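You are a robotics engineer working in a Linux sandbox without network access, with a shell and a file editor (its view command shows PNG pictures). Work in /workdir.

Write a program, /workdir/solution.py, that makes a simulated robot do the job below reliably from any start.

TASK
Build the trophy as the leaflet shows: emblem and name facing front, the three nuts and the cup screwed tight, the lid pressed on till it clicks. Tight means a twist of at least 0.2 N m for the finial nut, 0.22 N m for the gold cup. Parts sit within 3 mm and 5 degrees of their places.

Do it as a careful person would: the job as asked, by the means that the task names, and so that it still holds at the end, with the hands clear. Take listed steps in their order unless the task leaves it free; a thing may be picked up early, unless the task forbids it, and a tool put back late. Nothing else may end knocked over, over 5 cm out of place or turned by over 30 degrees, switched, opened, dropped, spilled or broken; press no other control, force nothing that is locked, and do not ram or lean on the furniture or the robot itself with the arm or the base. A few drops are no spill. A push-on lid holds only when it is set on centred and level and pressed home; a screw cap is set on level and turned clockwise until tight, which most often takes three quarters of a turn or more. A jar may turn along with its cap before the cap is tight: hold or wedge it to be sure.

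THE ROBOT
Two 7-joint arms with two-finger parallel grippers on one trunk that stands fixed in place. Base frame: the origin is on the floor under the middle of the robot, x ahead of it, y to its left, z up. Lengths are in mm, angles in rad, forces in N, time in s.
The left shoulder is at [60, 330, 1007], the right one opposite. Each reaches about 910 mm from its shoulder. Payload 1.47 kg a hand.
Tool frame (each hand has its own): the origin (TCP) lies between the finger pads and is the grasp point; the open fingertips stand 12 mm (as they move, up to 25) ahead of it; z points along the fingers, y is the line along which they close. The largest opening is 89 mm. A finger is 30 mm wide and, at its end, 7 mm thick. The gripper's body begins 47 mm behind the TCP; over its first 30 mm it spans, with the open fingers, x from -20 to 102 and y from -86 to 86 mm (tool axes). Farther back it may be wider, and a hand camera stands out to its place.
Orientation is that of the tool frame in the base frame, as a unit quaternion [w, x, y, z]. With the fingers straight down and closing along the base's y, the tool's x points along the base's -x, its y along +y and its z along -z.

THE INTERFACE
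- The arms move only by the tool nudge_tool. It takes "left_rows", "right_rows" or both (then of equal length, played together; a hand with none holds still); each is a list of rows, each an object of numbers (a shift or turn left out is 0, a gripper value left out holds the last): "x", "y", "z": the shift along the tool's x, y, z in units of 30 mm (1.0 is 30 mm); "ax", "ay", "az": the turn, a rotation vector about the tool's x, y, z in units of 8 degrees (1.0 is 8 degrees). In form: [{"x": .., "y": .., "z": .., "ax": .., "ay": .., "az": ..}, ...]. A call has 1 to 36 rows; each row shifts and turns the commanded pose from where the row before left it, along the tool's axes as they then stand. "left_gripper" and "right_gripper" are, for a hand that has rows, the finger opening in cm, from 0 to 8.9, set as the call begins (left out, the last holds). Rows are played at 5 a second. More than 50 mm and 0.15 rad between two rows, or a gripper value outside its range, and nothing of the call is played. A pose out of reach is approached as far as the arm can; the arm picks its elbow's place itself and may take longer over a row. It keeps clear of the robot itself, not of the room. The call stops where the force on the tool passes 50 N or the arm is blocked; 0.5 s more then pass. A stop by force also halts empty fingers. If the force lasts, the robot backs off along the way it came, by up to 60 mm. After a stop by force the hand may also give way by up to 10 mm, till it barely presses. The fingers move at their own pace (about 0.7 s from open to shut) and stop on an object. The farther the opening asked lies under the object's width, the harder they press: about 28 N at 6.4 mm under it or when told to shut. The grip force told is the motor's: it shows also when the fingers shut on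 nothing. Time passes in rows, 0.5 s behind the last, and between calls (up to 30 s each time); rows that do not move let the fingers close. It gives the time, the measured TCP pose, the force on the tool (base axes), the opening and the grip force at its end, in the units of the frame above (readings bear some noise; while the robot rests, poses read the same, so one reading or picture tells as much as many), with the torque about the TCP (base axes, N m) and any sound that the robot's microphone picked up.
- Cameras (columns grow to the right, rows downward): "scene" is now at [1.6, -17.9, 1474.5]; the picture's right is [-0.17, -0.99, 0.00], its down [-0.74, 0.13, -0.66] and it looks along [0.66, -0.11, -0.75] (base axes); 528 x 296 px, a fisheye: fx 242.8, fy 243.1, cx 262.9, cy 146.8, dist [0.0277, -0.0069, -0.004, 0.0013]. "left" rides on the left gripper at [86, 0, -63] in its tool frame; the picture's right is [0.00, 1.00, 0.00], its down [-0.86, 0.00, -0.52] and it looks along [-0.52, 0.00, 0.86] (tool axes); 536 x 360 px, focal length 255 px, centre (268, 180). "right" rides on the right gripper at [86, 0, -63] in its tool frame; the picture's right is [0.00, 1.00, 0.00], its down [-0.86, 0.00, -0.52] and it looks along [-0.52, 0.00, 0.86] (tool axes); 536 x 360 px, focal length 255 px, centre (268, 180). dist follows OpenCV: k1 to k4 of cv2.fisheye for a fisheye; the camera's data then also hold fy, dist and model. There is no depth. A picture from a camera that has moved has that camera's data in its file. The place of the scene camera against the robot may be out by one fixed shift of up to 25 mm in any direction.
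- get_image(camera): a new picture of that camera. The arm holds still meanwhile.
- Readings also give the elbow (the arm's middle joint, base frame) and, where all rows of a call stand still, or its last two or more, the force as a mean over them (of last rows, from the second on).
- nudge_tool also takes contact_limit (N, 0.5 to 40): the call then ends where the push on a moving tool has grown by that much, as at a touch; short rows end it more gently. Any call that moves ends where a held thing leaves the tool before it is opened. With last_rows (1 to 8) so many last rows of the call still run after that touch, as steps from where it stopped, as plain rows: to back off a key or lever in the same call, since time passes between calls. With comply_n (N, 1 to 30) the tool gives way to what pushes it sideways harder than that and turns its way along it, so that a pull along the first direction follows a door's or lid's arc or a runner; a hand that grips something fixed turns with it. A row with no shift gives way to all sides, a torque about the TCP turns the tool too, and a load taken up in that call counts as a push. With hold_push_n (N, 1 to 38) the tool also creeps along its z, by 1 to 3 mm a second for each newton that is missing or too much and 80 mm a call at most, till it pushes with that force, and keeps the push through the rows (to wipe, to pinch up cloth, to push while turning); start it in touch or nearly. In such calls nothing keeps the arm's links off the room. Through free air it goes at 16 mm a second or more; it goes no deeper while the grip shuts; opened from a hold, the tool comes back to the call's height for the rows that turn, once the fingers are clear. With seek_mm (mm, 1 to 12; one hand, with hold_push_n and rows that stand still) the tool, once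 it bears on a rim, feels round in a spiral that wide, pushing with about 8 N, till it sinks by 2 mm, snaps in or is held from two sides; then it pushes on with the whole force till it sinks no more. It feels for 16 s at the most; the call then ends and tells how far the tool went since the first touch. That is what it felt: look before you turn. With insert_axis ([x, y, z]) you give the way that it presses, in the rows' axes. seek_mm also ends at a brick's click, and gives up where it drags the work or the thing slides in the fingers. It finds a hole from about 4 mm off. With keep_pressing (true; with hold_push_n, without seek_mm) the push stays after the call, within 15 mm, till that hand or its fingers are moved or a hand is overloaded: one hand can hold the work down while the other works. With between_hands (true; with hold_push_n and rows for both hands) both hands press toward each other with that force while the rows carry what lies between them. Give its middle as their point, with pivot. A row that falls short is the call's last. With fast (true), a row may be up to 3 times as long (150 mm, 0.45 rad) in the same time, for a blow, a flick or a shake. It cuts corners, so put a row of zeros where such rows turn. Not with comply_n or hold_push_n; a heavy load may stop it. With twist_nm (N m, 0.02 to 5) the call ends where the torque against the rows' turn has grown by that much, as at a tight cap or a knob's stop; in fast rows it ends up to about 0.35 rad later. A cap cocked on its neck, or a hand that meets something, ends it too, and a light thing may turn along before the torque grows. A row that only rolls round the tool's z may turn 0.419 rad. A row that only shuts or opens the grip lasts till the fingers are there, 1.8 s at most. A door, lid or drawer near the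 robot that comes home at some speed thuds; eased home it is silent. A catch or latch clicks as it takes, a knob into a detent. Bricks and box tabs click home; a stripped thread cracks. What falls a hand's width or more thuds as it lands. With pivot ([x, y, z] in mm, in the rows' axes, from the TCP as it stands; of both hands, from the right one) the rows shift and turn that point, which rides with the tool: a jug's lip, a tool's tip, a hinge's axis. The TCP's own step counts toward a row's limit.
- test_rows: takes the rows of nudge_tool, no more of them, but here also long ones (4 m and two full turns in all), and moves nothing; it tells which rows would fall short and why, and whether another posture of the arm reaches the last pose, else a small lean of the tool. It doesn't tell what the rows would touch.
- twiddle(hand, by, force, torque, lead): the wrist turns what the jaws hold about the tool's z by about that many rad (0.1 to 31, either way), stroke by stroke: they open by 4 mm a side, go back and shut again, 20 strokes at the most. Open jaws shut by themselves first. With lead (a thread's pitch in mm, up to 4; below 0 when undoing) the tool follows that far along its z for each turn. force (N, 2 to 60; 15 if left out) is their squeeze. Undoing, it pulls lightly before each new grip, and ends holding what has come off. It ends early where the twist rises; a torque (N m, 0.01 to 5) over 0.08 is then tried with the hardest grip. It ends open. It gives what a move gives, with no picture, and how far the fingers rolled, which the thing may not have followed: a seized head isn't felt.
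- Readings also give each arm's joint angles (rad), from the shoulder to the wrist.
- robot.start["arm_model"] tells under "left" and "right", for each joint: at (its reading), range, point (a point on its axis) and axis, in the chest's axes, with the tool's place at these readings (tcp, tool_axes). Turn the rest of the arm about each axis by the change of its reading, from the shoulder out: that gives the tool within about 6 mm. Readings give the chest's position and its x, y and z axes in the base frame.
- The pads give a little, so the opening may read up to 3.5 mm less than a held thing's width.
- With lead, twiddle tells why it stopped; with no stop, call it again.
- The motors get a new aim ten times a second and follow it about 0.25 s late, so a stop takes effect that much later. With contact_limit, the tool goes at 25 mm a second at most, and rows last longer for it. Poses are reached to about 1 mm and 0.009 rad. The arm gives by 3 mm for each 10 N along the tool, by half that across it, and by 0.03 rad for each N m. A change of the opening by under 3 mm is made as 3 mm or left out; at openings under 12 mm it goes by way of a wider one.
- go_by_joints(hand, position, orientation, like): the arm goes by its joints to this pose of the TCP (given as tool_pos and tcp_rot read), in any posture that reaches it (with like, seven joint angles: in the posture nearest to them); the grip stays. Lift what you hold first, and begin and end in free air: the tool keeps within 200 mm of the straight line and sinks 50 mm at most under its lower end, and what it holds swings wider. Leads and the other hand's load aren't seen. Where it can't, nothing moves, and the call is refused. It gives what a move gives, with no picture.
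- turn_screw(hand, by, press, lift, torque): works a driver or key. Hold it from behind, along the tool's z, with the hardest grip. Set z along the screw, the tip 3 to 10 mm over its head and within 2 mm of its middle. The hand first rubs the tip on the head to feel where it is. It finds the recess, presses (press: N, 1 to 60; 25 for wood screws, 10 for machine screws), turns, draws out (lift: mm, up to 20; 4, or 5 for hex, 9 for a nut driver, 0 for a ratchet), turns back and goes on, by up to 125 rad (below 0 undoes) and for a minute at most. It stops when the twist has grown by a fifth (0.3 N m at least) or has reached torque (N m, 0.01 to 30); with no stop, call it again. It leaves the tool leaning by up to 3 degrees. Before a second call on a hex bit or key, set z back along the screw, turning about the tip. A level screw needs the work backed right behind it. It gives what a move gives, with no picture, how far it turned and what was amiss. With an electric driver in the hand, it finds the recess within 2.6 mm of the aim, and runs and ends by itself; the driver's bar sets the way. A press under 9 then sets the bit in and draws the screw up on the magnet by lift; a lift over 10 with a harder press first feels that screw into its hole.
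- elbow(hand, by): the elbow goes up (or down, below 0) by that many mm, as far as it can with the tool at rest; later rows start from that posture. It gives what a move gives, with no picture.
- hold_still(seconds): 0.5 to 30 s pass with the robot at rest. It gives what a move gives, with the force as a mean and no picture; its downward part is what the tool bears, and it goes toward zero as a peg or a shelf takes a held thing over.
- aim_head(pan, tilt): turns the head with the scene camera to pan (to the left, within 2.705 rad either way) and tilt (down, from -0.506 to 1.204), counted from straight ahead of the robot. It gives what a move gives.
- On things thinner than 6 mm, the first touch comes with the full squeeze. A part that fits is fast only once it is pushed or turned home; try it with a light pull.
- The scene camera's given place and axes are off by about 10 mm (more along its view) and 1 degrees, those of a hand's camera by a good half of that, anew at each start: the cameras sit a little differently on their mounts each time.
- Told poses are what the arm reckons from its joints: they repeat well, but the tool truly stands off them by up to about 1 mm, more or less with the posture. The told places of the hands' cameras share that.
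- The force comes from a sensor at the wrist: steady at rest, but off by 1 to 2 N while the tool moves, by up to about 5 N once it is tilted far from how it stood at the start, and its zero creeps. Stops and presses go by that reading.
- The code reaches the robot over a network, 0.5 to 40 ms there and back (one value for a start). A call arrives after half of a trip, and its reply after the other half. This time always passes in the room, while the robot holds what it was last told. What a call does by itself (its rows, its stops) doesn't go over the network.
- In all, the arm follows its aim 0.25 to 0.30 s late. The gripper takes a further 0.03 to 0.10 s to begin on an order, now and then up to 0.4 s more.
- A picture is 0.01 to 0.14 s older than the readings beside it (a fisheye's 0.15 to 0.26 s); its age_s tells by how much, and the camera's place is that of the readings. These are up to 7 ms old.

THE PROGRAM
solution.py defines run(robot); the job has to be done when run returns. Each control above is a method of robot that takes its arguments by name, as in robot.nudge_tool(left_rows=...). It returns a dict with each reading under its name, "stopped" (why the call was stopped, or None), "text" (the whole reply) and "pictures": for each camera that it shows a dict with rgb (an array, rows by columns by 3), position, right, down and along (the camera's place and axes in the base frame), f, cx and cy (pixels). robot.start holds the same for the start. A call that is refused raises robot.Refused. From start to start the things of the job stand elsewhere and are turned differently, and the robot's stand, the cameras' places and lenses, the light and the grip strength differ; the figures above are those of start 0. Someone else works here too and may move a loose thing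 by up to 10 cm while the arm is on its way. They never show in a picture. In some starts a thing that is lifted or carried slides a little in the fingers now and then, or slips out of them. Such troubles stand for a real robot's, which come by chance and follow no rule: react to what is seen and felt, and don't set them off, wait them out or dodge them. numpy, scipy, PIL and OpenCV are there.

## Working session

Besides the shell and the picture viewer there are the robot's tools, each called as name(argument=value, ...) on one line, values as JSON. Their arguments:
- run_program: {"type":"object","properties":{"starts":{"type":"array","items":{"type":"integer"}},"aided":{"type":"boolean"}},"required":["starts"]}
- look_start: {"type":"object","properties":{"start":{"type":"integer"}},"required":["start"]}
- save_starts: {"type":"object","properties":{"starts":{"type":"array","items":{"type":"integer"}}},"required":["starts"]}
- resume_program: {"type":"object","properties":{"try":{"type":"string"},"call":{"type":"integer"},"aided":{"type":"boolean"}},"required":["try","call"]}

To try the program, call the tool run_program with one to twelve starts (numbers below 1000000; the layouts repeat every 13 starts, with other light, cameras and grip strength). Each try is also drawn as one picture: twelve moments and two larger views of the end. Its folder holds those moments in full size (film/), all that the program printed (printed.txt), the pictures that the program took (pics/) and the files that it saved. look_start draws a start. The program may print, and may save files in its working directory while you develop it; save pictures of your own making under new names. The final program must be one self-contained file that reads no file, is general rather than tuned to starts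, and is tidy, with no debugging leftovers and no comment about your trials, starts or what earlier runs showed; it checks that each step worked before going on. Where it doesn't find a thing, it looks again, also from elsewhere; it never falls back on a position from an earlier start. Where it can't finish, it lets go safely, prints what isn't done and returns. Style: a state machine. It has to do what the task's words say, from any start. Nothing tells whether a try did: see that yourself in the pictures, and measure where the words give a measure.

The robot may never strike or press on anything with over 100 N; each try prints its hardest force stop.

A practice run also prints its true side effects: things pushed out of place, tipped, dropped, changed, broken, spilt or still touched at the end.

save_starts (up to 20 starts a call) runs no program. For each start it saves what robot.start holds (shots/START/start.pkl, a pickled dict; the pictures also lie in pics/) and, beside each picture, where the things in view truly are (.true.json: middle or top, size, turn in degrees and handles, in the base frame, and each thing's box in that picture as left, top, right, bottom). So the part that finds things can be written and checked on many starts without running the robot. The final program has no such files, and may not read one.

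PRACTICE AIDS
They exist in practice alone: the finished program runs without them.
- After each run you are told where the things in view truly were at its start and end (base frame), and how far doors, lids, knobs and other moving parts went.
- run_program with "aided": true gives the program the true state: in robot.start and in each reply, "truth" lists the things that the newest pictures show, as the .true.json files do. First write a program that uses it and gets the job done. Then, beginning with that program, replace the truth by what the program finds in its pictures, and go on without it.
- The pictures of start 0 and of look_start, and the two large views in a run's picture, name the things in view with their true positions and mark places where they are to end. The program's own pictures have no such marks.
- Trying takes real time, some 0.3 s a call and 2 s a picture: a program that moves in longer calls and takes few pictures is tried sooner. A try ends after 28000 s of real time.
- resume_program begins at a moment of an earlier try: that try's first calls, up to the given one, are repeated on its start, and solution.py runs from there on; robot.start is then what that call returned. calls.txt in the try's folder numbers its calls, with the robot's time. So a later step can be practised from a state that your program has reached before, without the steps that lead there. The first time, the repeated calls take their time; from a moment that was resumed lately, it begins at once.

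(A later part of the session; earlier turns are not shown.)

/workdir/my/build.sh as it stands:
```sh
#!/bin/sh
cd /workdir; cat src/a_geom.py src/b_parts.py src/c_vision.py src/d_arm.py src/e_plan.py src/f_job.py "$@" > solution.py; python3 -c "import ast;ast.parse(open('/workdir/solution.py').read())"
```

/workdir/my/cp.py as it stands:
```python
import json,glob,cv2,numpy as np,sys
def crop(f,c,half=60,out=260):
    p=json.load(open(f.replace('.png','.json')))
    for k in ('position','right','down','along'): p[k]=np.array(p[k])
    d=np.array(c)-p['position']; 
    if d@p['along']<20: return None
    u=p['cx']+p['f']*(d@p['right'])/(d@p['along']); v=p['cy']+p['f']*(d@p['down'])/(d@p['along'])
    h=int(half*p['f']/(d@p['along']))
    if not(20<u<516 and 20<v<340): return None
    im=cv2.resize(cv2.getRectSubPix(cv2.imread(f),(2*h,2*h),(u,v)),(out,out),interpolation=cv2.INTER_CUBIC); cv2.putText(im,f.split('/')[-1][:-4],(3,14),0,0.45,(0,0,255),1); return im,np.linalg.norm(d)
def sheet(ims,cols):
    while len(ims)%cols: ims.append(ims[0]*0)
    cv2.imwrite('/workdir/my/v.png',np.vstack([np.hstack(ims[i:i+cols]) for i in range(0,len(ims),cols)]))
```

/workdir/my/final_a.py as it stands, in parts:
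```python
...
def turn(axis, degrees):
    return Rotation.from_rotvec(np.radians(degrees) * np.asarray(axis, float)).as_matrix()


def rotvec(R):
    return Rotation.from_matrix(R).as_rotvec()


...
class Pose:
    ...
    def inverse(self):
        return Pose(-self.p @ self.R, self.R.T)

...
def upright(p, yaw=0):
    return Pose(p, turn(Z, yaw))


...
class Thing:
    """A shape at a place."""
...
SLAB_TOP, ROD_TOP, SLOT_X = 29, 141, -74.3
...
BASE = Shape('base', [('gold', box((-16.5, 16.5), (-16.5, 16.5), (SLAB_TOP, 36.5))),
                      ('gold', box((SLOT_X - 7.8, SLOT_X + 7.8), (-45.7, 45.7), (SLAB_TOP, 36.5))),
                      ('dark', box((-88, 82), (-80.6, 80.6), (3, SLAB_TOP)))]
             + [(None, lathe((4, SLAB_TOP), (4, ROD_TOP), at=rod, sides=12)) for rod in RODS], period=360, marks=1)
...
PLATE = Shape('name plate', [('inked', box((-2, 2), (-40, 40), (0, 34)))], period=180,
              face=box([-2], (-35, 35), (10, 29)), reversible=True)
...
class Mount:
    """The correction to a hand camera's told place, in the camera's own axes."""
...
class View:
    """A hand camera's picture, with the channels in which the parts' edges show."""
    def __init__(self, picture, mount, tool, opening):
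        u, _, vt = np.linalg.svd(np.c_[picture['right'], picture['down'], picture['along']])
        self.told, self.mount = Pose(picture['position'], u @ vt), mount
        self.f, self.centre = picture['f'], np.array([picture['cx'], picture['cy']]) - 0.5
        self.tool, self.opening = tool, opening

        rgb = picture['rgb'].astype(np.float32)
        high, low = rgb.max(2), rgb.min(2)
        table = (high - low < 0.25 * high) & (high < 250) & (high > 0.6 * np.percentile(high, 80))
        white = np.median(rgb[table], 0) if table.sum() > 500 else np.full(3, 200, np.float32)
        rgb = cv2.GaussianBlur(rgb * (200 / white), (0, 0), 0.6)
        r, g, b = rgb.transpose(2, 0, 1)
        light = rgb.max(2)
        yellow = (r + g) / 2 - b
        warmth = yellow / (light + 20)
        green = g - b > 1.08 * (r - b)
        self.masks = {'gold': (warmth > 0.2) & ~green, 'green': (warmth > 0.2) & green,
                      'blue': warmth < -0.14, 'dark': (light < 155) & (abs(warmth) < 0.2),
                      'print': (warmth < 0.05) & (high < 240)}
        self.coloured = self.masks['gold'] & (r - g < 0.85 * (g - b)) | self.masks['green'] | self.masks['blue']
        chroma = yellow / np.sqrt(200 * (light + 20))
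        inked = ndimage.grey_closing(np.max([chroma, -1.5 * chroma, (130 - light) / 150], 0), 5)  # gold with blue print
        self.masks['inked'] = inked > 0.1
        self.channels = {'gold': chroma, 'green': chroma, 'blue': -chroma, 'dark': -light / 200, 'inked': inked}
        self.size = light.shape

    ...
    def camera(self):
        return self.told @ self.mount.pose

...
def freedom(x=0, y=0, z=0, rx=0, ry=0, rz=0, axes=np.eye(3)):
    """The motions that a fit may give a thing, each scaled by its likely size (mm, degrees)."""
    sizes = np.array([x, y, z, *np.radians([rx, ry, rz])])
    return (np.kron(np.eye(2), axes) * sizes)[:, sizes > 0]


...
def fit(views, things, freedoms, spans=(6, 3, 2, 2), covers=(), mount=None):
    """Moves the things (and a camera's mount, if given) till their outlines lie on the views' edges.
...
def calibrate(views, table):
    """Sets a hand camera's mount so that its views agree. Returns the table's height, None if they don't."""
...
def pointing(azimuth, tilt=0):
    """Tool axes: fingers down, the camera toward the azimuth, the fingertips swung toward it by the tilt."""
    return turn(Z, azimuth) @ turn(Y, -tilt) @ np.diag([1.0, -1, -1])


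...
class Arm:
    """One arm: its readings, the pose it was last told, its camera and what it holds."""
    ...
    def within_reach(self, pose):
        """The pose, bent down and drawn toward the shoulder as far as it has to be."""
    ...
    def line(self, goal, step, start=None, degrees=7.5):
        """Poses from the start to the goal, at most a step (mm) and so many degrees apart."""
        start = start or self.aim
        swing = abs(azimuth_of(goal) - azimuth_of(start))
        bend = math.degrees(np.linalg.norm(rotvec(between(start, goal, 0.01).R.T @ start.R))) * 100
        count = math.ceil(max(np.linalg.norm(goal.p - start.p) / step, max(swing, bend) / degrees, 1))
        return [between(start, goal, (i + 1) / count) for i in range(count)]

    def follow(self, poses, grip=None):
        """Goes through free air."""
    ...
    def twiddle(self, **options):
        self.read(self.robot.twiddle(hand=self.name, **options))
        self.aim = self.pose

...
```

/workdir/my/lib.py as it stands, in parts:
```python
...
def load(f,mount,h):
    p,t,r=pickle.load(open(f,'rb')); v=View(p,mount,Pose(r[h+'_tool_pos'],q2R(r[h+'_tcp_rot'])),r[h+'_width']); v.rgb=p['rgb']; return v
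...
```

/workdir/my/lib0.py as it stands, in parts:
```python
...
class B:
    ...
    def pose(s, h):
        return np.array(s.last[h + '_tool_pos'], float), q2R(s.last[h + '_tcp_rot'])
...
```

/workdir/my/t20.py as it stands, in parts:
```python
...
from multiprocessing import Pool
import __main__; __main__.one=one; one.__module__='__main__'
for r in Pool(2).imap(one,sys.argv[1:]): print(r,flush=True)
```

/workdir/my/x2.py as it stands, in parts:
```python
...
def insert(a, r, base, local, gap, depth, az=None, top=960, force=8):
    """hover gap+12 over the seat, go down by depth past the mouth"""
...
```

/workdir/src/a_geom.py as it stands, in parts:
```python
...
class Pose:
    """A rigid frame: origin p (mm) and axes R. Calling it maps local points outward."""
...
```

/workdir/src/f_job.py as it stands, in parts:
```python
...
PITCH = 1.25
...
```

View /workdir/my/v.png

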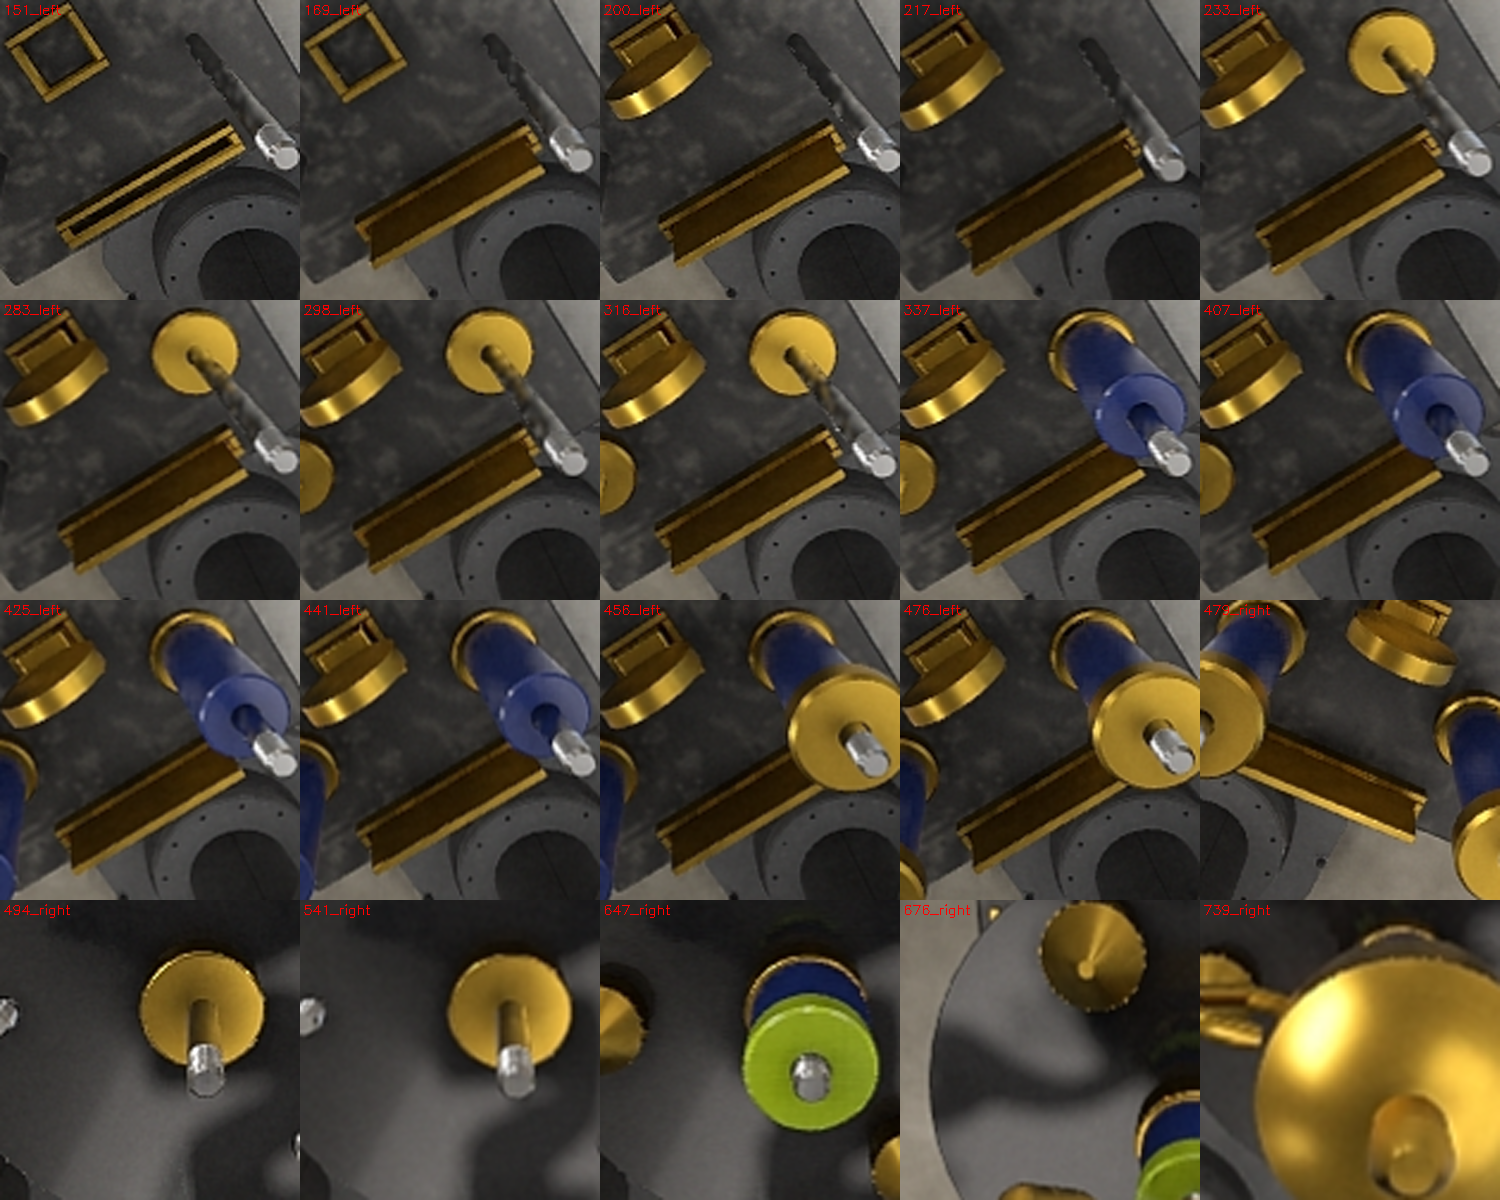

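```bash
cd /workdir; python3 - <<'E'
import cv2,numpy as np,glob
for f in sorted(glob.glob('runs/031_start108/film/*')): print(f,cv2.imread(f).shape)
print(cv2.imread('runs/031_start108/film.png').shape)
E
ls runs/031_start108/pics | tail -30 | grep png | tr '\n' ' '
```

```text
runs/031_start108/film/00_0s.png (400, 640, 3)
runs/031_start108/film/01_44s.png (400, 640, 3)
runs/031_start108/film/02_114s.png (400, 640, 3)
runs/031_start108/film/03_166s.png (400, 640, 3)
runs/031_start108/film/04_233s.png (400, 640, 3)
runs/031_start108/film/05_328s.png (400, 640, 3)
runs/031_start108/film/06_474s.png (400, 640, 3)
runs/031_start108/film/07_657s.png (400, 640, 3)
runs/031_start108/film/08_908s.png (400, 640, 3)
runs/031_start108/film/09_1069s.png (400, 640, 3)
runs/031_start108/film/10_1263s.png (400, 640, 3)
runs/031_start108/film/11_1450s.png (400, 640, 3)
(1000, 1280, 3)
616_right.png 618_right.png 631_right.png 633_right.png 647_right.png 649_right.png 655_right.png 663_right.png 665_right.png 667_right.png 669_right.png 676_right.png 721_right.png 723_right.png 739_right.png 
```

View /workdir/runs/031_start108/film/11_1450s.png

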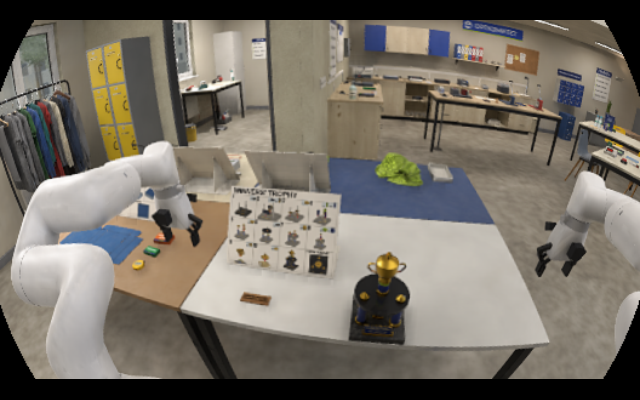

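```bash
cd /workdir; cat my/dev.py; tail -3 runs/031_start108/calls.txt; cat runs/031_start110/printed.txt; wc -l runs/031_start110/calls.txt
```

```text
# ---------------------------------------------------------------- development only
import pickle, os, re, time, io
class Logged:
    def __init__(s, robot, n=0):
        s._r = robot; s.n = n; s.start = robot.start; s.Refused = robot.Refused; s.last = {k: v for k, v in robot.start.items() if k not in ('pictures', 'arm_model')}; s.f = open('log.txt', 'a'); s.truth = None
    def note(s, *a): print(*a, file=s.f, flush=True)
    def __getattr__(s, name):
        def call(**kw):
            try: r = getattr(s._r, name)(**kw)
            except s.Refused as e: s.n += 1; s.note(s.n, 'REFUSED', name, e); raise
            s.n += 1
            if name == 'get_image':
                pic = dict(r['pictures'][kw['camera']]); s.truth = r.get('truth')
                pickle.dump((pic, s.truth, s.last), open('p%04d_%s.pkl' % (s.n, kw['camera']), 'wb')); s.note(s.n, 'picture', kw['camera'])
            elif 'left_tool_pos' in r:
                s.last = {k: v for k, v in r.items() if k != 'pictures'}
                h = kw.get('hand') or ('left' if 'left_rows' in kw else 'right')
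                o = {k: (len(v) if k.endswith('rows') else v if isinstance(v, (bool, str)) else np.round(v, 2).tolist()) for k, v in kw.items() if k not in ('hand', 'orientation', 'like', 'insert_axis')}
                s.note(s.n, name[:2], h[0], ' '.join('%s=%s' % (k.replace(h + '_', '')[:5], v) for k, v in o.items()), '>', r[h + '_tool_pos'], 'F', r[h + '_force'], 'Mz', r[h + '_moment'][2], 'w', r[h + '_width'], 't', r['t'], words(r))
            return r
        return call
def words(r):
    t = ' '.join(l for l in r['text'].split('\n') if not re.match(r'(\w+ joints allow a turn about the tool.s z of|\w+_mean force|t|left_\w+|right_\w+|left_joint angles|right_joint angles|chest \w+|head pan, tilt|truth):', l))
    t = re.sub(r"stopped in row (\d+) \(\w+ hand\): the force on the tool changed by as much as was asked; the commanded pose now lies on the row's line, as far along as the tool got", r'TOUCH\1', t)
    return t.replace('; the commanded pose is now the measured one', '')[:300]
def _known():
    k = {n: v for n, v in globals().items() if isinstance(v, (type, Shape))}
    k.update({'step%d' % i: v for i, v in enumerate(STEPS)}); k.update({'grip ' + sh.name: v for sh, v in GRIPS.items()}); k.update({'shift ' + sh.name: v for sh, v in SHIFTING_GRIPS.items()})
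    return k
def dump_state(b, state):
    ids = {id(v): n for n, v in _known().items() if not isinstance(v, type) or v.__module__ == __name__}; ids[id(b.robot)] = 'robot'
    class P(pickle.Pickler):
        def persistent_id(s, o): return ids.get(id(o))
    with open('s%04d_%s.pkl' % (b.robot.n, state), 'wb') as f: P(f).dump((b.robot.n, state, b.__dict__))
def load_state(f, robot):
    k = _known(); k['robot'] = robot
    class U(pickle.Unpickler):
        def persistent_load(s, n): return k[n]
    return U(open(f, 'rb')).load()
LOG = [None]
_fit = fit
def fit(views, things, *a, **k):
    before = [t.pose for t in things]; out = _fit(views, things, *a, **k)
    import sys; who = sys._getframe(1).f_code.co_name
    if LOG[0] and who in ('locate', 'shows', 'check_hold') and len(views) == 1:
        t = things[0]; tr = [o for o in (LOG[0].truth or []) if np.linalg.norm(np.array(o['centre']) - t.middle) < 25]
        LOG[0].note('   ', who, t.shape.name, '%.2f/%d' % out[0], 'at', t.middle.round(1), 'yaw %.1f lean %.1f' % (t.pose.yaw, t.pose.lean), 'moved', (t.pose.p - before[0].p).round(1), [(o['centre'], o['yaw'], o['tilt']) for o in tr[:1]] or '')
    return out
STATES = 'ready take_stock inspect choose drag fetch set_down offer slot_in slide_on start_thread wind tighten press regrip lose recover park give_up'.split()
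def desc(t): return '%s %s lean %.0f top>%.0f yaw %.0f' % (t.shape.name, t.middle.round(1), t.pose.lean, bearing(t.pose.R[:, 2]), t.pose.yaw)
def near(p, d=25): return [(o['name'], o['centre'], o['yaw'], o['tilt']) for o in (LOG[0].truth or []) if np.linalg.norm(np.array(o['centre']) - p) < d][:1] or ''
_examine = examine
def examine(views, spot, shapes, known, table, least):
    t = _examine(views, spot, shapes, known, table, least)
    LOG[0].note('    examine', spot.round(), [s.name for s in shapes], '->', t and desc(t), near(t.middle if t else spot)); return t
def _wrap(name):
    f = getattr(Builder, name)
    def g(self):
        r = self.robot; p = self.plan
        if name in ('choose', 'recover', 'lose', 'offer', 'inspect', 'tighten', 'take_stock'): dump_state(self, name)
        if name in ('choose', 'take_stock') and (time.time() - T0 > LIMIT or r.troubles > TROUBLES): r.note('!! CAPPED'); print('CAPPED'); return None
        extra = ''
        if name == 'fetch':
            g_ = p.place @ p.hold.inverse
            extra = '%s %s | w %.1f az %.0f tilt %.0f -> %s' % (p.arm.name, desc(p.thing), p.grip.width, azimuth_of(p.tool), tilt_of(p.tool.R), p.step.name if p.step else '%s az %.0f tilt %.0f lean %.0f hold %s' % (p.place.p[:2].round(), azimuth_of(g_), tilt_of(g_.R), p.place.lean, p.hold(getattr(p.grip, 'centre', 0 * Z)).round(1)))
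        if name != 'wind' or not self.strokes: r.note('==', name, '[%d]' % len(self.bench.fitted), extra, '' if name not in ('choose',) else 'real %.0f' % (time.time() - T0))
        if name == 'choose' and HOOK: 
            alt = HOOK(self)
            if alt is not True: return alt
        try: nxt = f(self)
        except Trouble as e: r.troubles += 1; r.note('!! TROUBLE', e); raise
        if name == 'take_stock': r.note('   stock', self.bench.table, len(self.bench.loose), 'fallen', [desc(t) for t in self.bench.fallen()], 'missing', [k.name for k in self.bench.missing()])
        return nxt
    setattr(Builder, name, g)
for _n in STATES:
    if hasattr(Builder, _n): _wrap(_n)
T0 = time.time(); HOOK = None; RESUME = None; LIMIT = 7000; TROUBLES = 10
def run(robot):
    r = LOG[0] = Logged(robot); r.troubles = 0; b = Builder(r)
    if RESUME:
        r.n, name, d = load_state(RESUME, r); b.__dict__.update(d); b.bench.__dict__.setdefault('seated', d.get('seated')); b.detours = 0; b.ready = getattr(b, name)
    try: b.run()
    except Exception:
        import traceback; r.note('!! CRASH', traceback.format_exc()); raise
    r.note('END real %.0f cpu %.0f' % (time.time() - T0, time.process_time()))
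682 1446.3 s nudge_tool
683 1446.3 s get_image
684 1450.3 s nudge_tool
Setback: the fingers missed the nut
Fitted: name plate
Setback: the medallion left the fingers
The medallion is not to be found, or cannot be taken where it lies.
Not done: medallion, lower rear ring, lower right ring, lower left ring, rear green column, right blue column, left blue column, upper rear ring, upper right ring, upper left ring, deck, rear nut, right nut, left nut, stem, collar, cup, lid
300 runs/031_start110/calls.txt
```

```bash
cd /workdir; cat > my/probe.py <<'E'

def run(robot):
    def tell(r):
        for o in r['truth']:
            if any(k in o['name'] for k in ('plate', 'base', 'medal', 'emblem')): print(o)
    arm = Arm(robot, 'right')
    tell(robot.get_image(camera='scene'))
    for p, az, tilt in (((520, -220, 900), 60, 50), ((540, -170, 850), 80, 60)):
        arm.follow([arm.within_reach(q) for q in arm.line(Pose(p, pointing(az, tilt)), 30)])
        tell(robot.get_image(camera='right'))
E
my/build.sh my/probe.py
```

```text
(no output)
```

resume_program(try="031_start108", call=684, aided=true)

```text
start 108: the program ran to its end; ended at 1455 s after 5 calls; force stops 1, the hardest at 50 N; side effects: none; picture: runs/032_start108/film.png
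truly, at the start (base frame, mm): gold ring middle [629.0, 107.0, 746.0], turned -119.0 degrees; gold ring middle [686.0, 92.0, 746.0], turned -92.0 degrees; blue column middle [622.0, 36.0, 775.0], turned -80.0 degrees; gold ring middle [588.0, 180.0, 746.0], turned -81.0 degrees; gold ring middle [710.0, 180.0, 746.0], turned -83.0 degrees; blue column middle [742.0, 107.0, 775.0], turned -104.0 degrees; gold ring middle [582.0, 265.0, 746.0], turned -91.0 degrees; gold ring middle [744.0, 294.0, 746.0], turned -121.0 degrees; green column middle [761.0, 201.0, 775.0], turned -77.0 degrees; name plate middle [652.0, 353.0, 763.0], turned -89.0 degrees; trophy deck middle [741.0, -231.0, 774.0], turned -98.0 degrees; cup stem middle [610.0, -336.0, 753.0], turned -75.0 degrees; green collar middle [630.0, -454.0, 745.0], turned -88.0 degrees; finial nut middle [589.0, -143.0, 753.0], turned -79.0 degrees; finial nut middle [608.0, -204.0, 753.0], turned -107.0 degrees; finial nut middle [609.0, -286.0, 753.0], turned -109.0 degrees
truly, at the end (base frame, mm): gold ring middle [689.0, -50.0, 775.0], turned -141.0 degrees; gold ring middle [602.0, -1.0, 775.0], turned -9.0 degrees; blue column middle [602.0, -1.0, 816.0], turned 70.0 degrees; gold ring middle [603.0, -101.0, 775.0], turned -120.0 degrees; gold ring middle [690.0, -50.0, 857.0], turned -99.0 degrees; blue column middle [603.0, -102.0, 816.0], turned -135.0 degrees; gold ring middle [603.0, -101.0, 857.0], turned -135.0 degrees; gold ring middle [602.0, -1.0, 857.0], turned -150.0 degrees; green column middle [689.0, -50.0, 816.0], turned -74.0 degrees; name plate middle [561.0, -51.0, 786.0], turned -89.0 degrees; trophy deck middle [632.0, -51.0, 897.0], turned -90.0 degrees; cup stem middle [632.0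, -51.0, 900.0], turned -44.0 degrees; finial nut middle [603.0, -101.0, 886.0], turned -91.0 degrees; finial nut middle [602.0, -1.0, 886.0], turned 116.0 degrees; finial nut middle [689.0, -50.0, 886.0], turned -137.0 degrees; gold cup middle [632.0, -51.0, 956.0], turned 96.0 degrees
{'name': 'name plate', 'centre': [561.0, -51.0, 786.0], 'size': [80.0, 4.0, 34.0], 'yaw': -89.0, 'tilt': 11, 'foot_top_z': [769.0, 803.0]}
{'name': 'name plate', 'centre': [561.0, -51.0, 786.0], 'size': [80.0, 4.0, 34.0], 'yaw': -89.0, 'tilt': 11, 'foot_top_z': [769.0, 803.0]}
{'name': 'name plate', 'centre': [561.0, -51.0, 786.0], 'size': [80.0, 4.0, 34.0], 'yaw': -89.0, 'tilt': 11, 'foot_top_z': [769.0, 803.0]}
```

```bash
cd /workdir; cp my/final_a.py solution.py; cat > my/pl.py <<'E'
import sys,json,glob,cv2,numpy as np
sys.path.insert(0,'/workdir/my')
from final_a import *
from scipy.spatial.transform import Rotation
def view(f,mount):
    p=json.load(open(f.replace('.png','.json'))); p['rgb']=cv2.imread(f)[...,::-1]
    cam=np.c_[p['right'],p['down'],p['along']]
    C=np.c_[[0,1,0],[-0.856,0,-0.517],[-0.517,0,0.856]]
    u,_,vt=np.linalg.svd(cam@C.T); R=u@vt
    return View(p,mount,Pose(np.array(p['position'])-R@[86,0,-63],R),89)
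if __name__=='__main__':
    run=sys.argv[1]
    for side in ('left','right'):
        m=Mount(); fs=sorted(glob.glob(f'/workdir/runs/{run}/pics/*_{side}.png'))
        print(calibrate([view(f,m) for f in fs[1:7]],740))
        for f in fs:
            n=int(f.split('/')[-1][:3])
            if n<int(sys.argv[2]) or n>int(sys.argv[3]): continue
            v=view(f,m); d=np.linalg.norm(v.camera.p-(563,-56,785))
            if not 260<d<280: continue
            b=Thing(BASE,upright((635,-56,740))); s=fit([v],[b],[freedom(x=5,y=5,rz=4)],(10,6,3,2))
            out=[]
            for lean in (0,11,-11):
                t=Thing(PLATE,b.pose@Pose((SLOT_X,0,SLAB_TOP),turn(Y,lean)))
                r=fit([v],[t],[freedom(x=1,y=1,ry=8,axes=b.pose.R)],(3,2,2))
                l=b.pose.inverse@t.pose
                out.append('%.2f/%d lean %.1f x %.1f'%(*r[0],np.degrees(rotvec(l.R)[1]),l.p[0]))
            print(n,side,b.pose.p.round(1),'%.1f'%b.pose.yaw,out)
E
python3 my/pl.py 031_start108 165 490
```

```text
740
169 left [634.7 -54.1 740. ] -0.3 ['0.27/98 lean 3.1 x -75.2', '0.22/96 lean 8.9 x -74.5', '0.17/104 lean -9.0 x -74.9']
200 left [633.8 -55.8 740. ] -0.5 ['0.20/98 lean 3.9 x -75.2', '0.12/96 lean 7.4 x -73.3', '0.17/103 lean -6.2 x -75.2']
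217 left [632.5 -51.8 740. ] 0.7 ['0.26/100 lean 1.2 x -74.2', '0.27/97 lean 6.4 x -73.1', '0.13/103 lean -5.8 x -75.1']
233 left [632.4 -51.5 740. ] 0.7 ['0.20/99 lean 3.1 x -75.0', '0.22/97 lean 6.1 x -72.7', '0.17/103 lean -6.9 x -74.9']
276 left [632.7 -53.3 740. ] 0.6 ['0.27/75 lean 5.8 x -75.4', '0.33/86 lean 2.8 x -71.3', '0.03/67 lean -13.3 x -73.7']
283 left [632.  -52.8 740. ] 0.6 ['0.23/99 lean 2.7 x -74.9', '0.16/96 lean 7.4 x -73.6', '0.15/103 lean -6.7 x -75.1']
298 left [633.5 -51.  740. ] 0.8 ['0.23/99 lean 2.7 x -74.8', '0.21/96 lean 7.3 x -73.5', '0.15/104 lean -9.8 x -74.5']
316 left [632.4 -51.6 740. ] 0.7 ['0.26/99 lean 2.9 x -74.8', '0.27/97 lean 6.1 x -72.9', '0.19/103 lean -5.5 x -75.5']
337 left [632.5 -51.9 740. ] 0.7 ['0.29/99 lean 2.9 x -74.8', '0.29/95 lean 9.2 x -74.6', '0.23/103 lean -6.8 x -74.9']
401 left [635. -56. 740.] 0.0 ['0.00/0 lean 0.0 x -74.3', '0.00/0 lean 11.0 x -74.3', '0.00/0 lean -11.0 x -74.3']
407 left [633.2 -50.4 740. ] 0.7 ['0.26/99 lean 1.9 x -74.5', '0.24/98 lean 2.3 x -71.1', '0.16/104 lean -9.7 x -74.3']
425 left [632.4 -51.6 740. ] 0.7 ['0.25/99 lean 2.0 x -74.4', '0.25/97 lean 5.4 x -72.7', '0.24/102 lean -4.4 x -75.4']
441 left [632.5 -52.6 740. ] 0.9 ['0.23/99 lean 2.0 x -74.6', '0.59/100 lean -1.4 x -69.1', '0.19/103 lean -7.2 x -75.2']
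456 left [632.5 -51.8 740. ] 0.8 ['0.26/99 lean 1.5 x -74.1', '0.30/97 lean 5.7 x -72.8', '0.20/104 lean -10.1 x -73.9']
476 left [632.5 -52.3 740. ] 0.7 ['0.19/98 lean 4.8 x -75.6', '0.28/97 lean 5.3 x -72.4', '0.22/103 lean -6.1 x -75.0']
740
479 right [631.9 -50.  740. ] 0.8 ['0.31/98 lean 1.6 x -74.6', '0.03/94 lean 9.0 x -73.8', '0.10/100 lean -2.9 x -76.2']
```

```bash
cd /workdir; ls runs/032_start108/pics; python3 - <<'E'
import sys; sys.path.insert(0,'/workdir/my')
from cp import *
ims=[]
for f in sorted(glob.glob('/workdir/runs/032_start108/pics/*_right.png')):
    r=crop(f,(561,-51,786),70,500)
    if r: ims.append(r[0])
for n in '233_left 283_left 476_left'.split():
    ims.append(crop(f'/workdir/runs/031_start108/pics/{n}.png',(563,-56,785),50,500)[0])
sheet(ims,3)
E
```

```text
742_scene.json
742_scene.png
744_right.json
744_right.png
746_right.json
746_right.png
```

View /workdir/my/v.png

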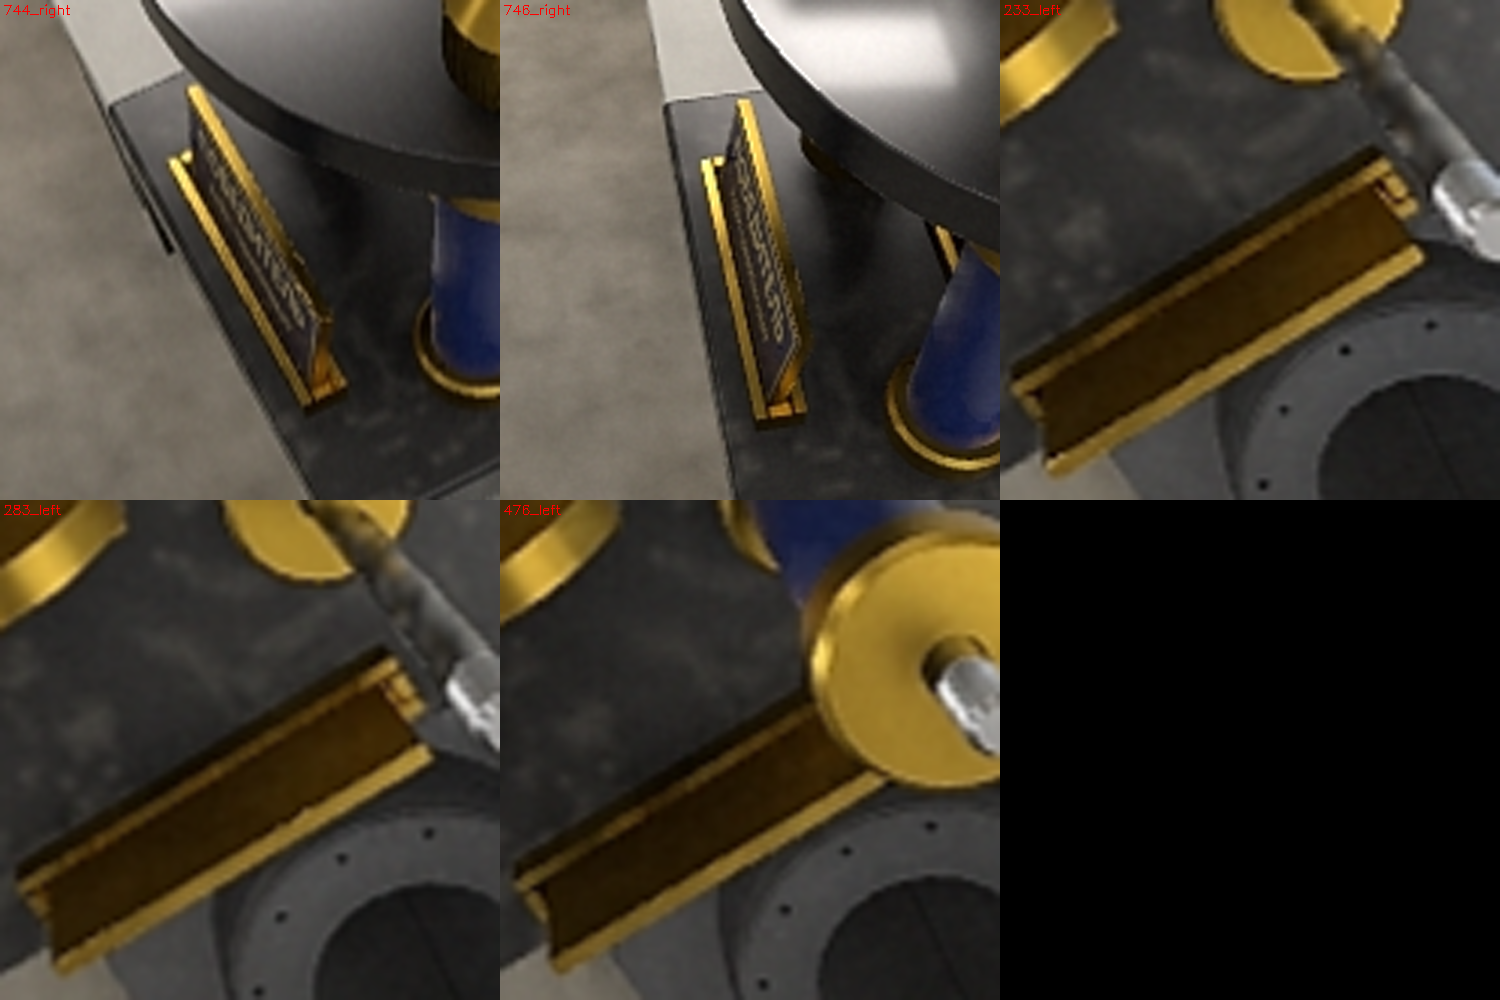

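```bash
cd /workdir; sed -n '465,684p' runs/031_start108/calls.txt | awk '{printf "%s:%s:%s ", $1,$2,substr($4,1,2)}'; cat > my/probe.py <<'E'

def run(robot):
    def tell(r):
        for o in r['truth']:
            if any(k in o['name'] for k in ('plate', 'base', 'medal', 'emblem')): print(o)
    print(robot.start['right_tool_pos'], robot.start['right_force'], robot.start['text'][-300:])
    tell(robot.get_image(camera='scene'))
E
my/build.sh my/probe.py
```

```text
465:875.5:nu 466:877.0:nu 467:877.8:nu 468:878.5:nu 469:881.8:nu 470:886.2:nu 471:890.8:nu 472:894.8:nu 473:899.6:nu 474:903.8:nu 475:908.3:nu 476:912.3:nu 477:917.1:nu 478:921.6:nu 479:926.1:nu 480:930.1:nu 481:934.5:nu 482:938.5:nu 483:942.9:nu 484:946.0:nu 485:960.3:tw 486:967.6:tw 487:988.5:tw 488:989.8:nu 489:991.0:nu 490:992.1:nu 491:996.4:nu 492:996.4:ge 493:1000.8:nu 494:1000.8:ge 495:1001.9:nu 496:1004.0:nu 497:1005.8:nu 498:1007.0:nu 499:1010.7:nu 500:1011.5:nu 501:1014.2:nu 502:1015.0:nu 503:1018.0:nu 504:1018.8:nu 505:1019.5:nu 506:1023.5:nu 507:1027.9:nu 508:1032.0:nu 509:1036.0:nu 510:1040.2:nu 511:1044.6:nu 512:1048.6:nu 513:1052.5:nu 514:1056.7:nu 515:1060.7:nu 516:1064.6:nu 517:1068.6:nu 518:1072.6:nu 519:1076.2:nu 520:1088.3:tw 521:1089.6:nu 522:1090.8:nu 523:1091.8:nu 524:1094.2:nu 525:1094.2:ge 526:1099.1:nu 527:1099.1:ge 528:1100.0:nu 529:1102.3:nu 530:1103.9:nu 531:1105.1:nu 532:1115.2:nu 533:1117.2:nu 534:1117.9:nu 535:1118.7:nu 536:1119.5:nu 537:1120.3:nu 538:1122.0:nu 539:1122.8:nu 540:1125.8:nu 541:1126.6:nu 542:1127.4:nu 543:1131.3:nu 544:1135.1:nu 545:1138.9:nu 546:1142.7:nu 547:1146.4:nu 548:1150.2:nu 549:1154.0:nu 550:1158.6:nu 551:1162.5:nu 552:1167.1:nu 553:1171.0:nu 554:1175.2:nu 555:1179.1:nu 556:1182.7:nu 557:1198.0:tw 558:1212.1:tw 559:1224.0:tw 560:1225.3:nu 561:1226.3:nu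 562:1230.5:nu 563:1230.5:ge 564:1234.2:nu 565:1234.2:ge 566:1235.1:nu 567:1237.5:nu 568:1238.7:nu 569:1239.8:nu 570:1244.2:nu 571:1245.0:nu 572:1247.8:nu 573:1248.6:nu 574:1251.8:nu 575:1252.7:nu 576:1254.1:nu 577:1255.5:nu 578:1255.5:ge 579:1259.7:nu 580:1259.7:ge 581:1260.8:nu 582:1263.0:nu 583:1264.5:nu 584:1265.7:nu 585:1270.8:nu 586:1271.6:nu 587:1274.4:nu 588:1275.1:nu 589:1276.7:nu 590:1277.7:nu 591:1278.9:nu 592:1280.9:nu 593:1280.9:ge 594:1284.5:nu 595:1284.5:ge 596:1286.2:nu 597:1288.4:nu 598:1289.9:nu 599:1291.1:nu 600:1294.3:nu 601:1294.3:ge 602:1295.6:nu 603:1298.3:nu 604:1299.7:nu 605:1301.1:nu 606:1303.7:nu 607:1306.2:go 608:1310.7:nu 609:1310.7:ge 610:1315.4:nu 611:1315.4:ge 612:1319.3:nu 613:1319.3:ge 614:1324.0:nu 615:1324.0:ge 616:1325.1:nu 617:1327.3:nu 618:1328.8:nu 619:1330.1:nu 620:1334.3:nu 621:1334.3:ge 622:1335.2:nu 623:1338.1:nu 624:1338.9:nu 625:1341.5:nu 626:1342.2:nu 627:1343.0:nu 628:1346.2:nu 629:1347.7:nu 630:1350.0:nu 631:1353.2:nu 632:1354.7:nu 633:1357.7:nu 634:1360.8:nu 635:1362.3:nu 636:1365.3:nu 637:1368.6:nu 638:1370.1:nu 639:1373.3:nu 640:1376.7:nu 641:1378.1:nu 642:1381.3:nu 643:1384.5:nu 644:1385.9:nu 645:1389.1:nu 646:1392.4:nu 647:1393.9:nu 648:1397.0:nu 649:1400.4:nu 650:1401.9:nu 651:1404.4:nu 652:1405.4:nu 653:1406.4:nu 654:1407.1:nu 655:1407.9:nu 656:1408.7:nu 657:1409.5:nu 658:1410.2:nu 659:1411.0:nu 660:1411.8:nu 661:1412.6:nu 662:1413.5:nu 663:1414.5:nu 664:1415.9:nu 665:1416.0:ge 666:1420.7:nu 667:1420.7:ge 668:1421.8:nu 669:1424.0:nu 670:1425.5:nu 671:1426.7:nu 672:1433.4:nu 673:1434.2:nu 674:1438.7:nu 675:1439.5:nu 676:1440.2:nu 677:1441.0:nu 678:1441.8:nu 679:1442.8:nu 680:1444.2:nu 681:1445.1:nu 682:1446.3:nu 683:1446.3:ge 684:1450.3:nu 
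```

resume_program(try="031_start108", call=673, aided=true)

```text
start 108: the program ran to its end; ended at 1434 s after 1 calls; force stops 1, the hardest at 50 N; side effects: cup lid is still touched; picture: runs/033_start108/film.png
truly, at the start (base frame, mm): gold ring middle [629.0, 107.0, 746.0], turned -119.0 degrees; gold ring middle [686.0, 92.0, 746.0], turned -92.0 degrees; blue column middle [622.0, 36.0, 775.0], turned -80.0 degrees; gold ring middle [588.0, 180.0, 746.0], turned -81.0 degrees; gold ring middle [710.0, 180.0, 746.0], turned -83.0 degrees; blue column middle [742.0, 107.0, 775.0], turned -104.0 degrees; gold ring middle [582.0, 265.0, 746.0], turned -91.0 degrees; gold ring middle [744.0, 294.0, 746.0], turned -121.0 degrees; green column middle [761.0, 201.0, 775.0], turned -77.0 degrees; name plate middle [652.0, 353.0, 763.0], turned -89.0 degrees; trophy deck middle [741.0, -231.0, 774.0], turned -98.0 degrees; cup stem middle [610.0, -336.0, 753.0], turned -75.0 degrees; green collar middle [630.0, -454.0, 745.0], turned -88.0 degrees; finial nut middle [589.0, -143.0, 753.0], turned -79.0 degrees; finial nut middle [608.0, -204.0, 753.0], turned -107.0 degrees; finial nut middle [609.0, -286.0, 753.0], turned -109.0 degrees
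truly, at the end (base frame, mm): gold ring middle [689.0, -50.0, 775.0], turned -141.0 degrees; gold ring middle [602.0, -1.0, 775.0], turned -9.0 degrees; blue column middle [602.0, -1.0, 816.0], turned 70.0 degrees; gold ring middle [603.0, -101.0, 775.0], turned -120.0 degrees; gold ring middle [690.0, -50.0, 857.0], turned -99.0 degrees; blue column middle [603.0, -102.0, 816.0], turned -135.0 degrees; gold ring middle [603.0, -101.0, 857.0], turned -135.0 degrees; gold ring middle [602.0, -1.0, 857.0], turned -150.0 degrees; green column middle [689.0, -50.0, 816.0], turned -74.0 degrees; name plate middle [561.0, -51.0, 786.0], turned -89.0 degrees; trophy deck middle [632.0, -51.0, 897.0], turned -90.0 degrees; cup stem middle [632.0, -51.0, 900.0], turned -44.0 degrees; finial nut middle [603.0, -101.0, 886.0], turned -91.0 degrees; finial nut middle [602.0, -1.0, 886.0], turned 116.0 degrees; finial nut middle [689.0, -50.0, 886.0], turned -137.0 degrees; gold cup middle [632.0, -51.0, 956.0], turned 96.0 degrees
[630.7, -50.8, 1044.1] [-0.6, 1.0, 0.8]  1.255, -0.089, 1.293, -0.042]
right_elbow: [224.9, -267.0, 1246.9]
right joints allow a turn about the tool's z of: [3.316, -3.142]
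chest position: [-0.2, 0.0, 1007.0]
chest axes: [[1.0, 0.0, 0.0], [0.0, 1.0, 0.0], [0.0, 0.0, 1.0]]
head pan, tilt: [0.187, 0.517]
stops so far: 1, the hardest at 50 N
{'name': 'name plate', 'centre': [561.0, -51.0, 786.0], 'size': [80.0, 4.0, 34.0], 'yaw': -89.0, 'tilt': 11, 'foot_top_z': [769.0, 803.0]}
```

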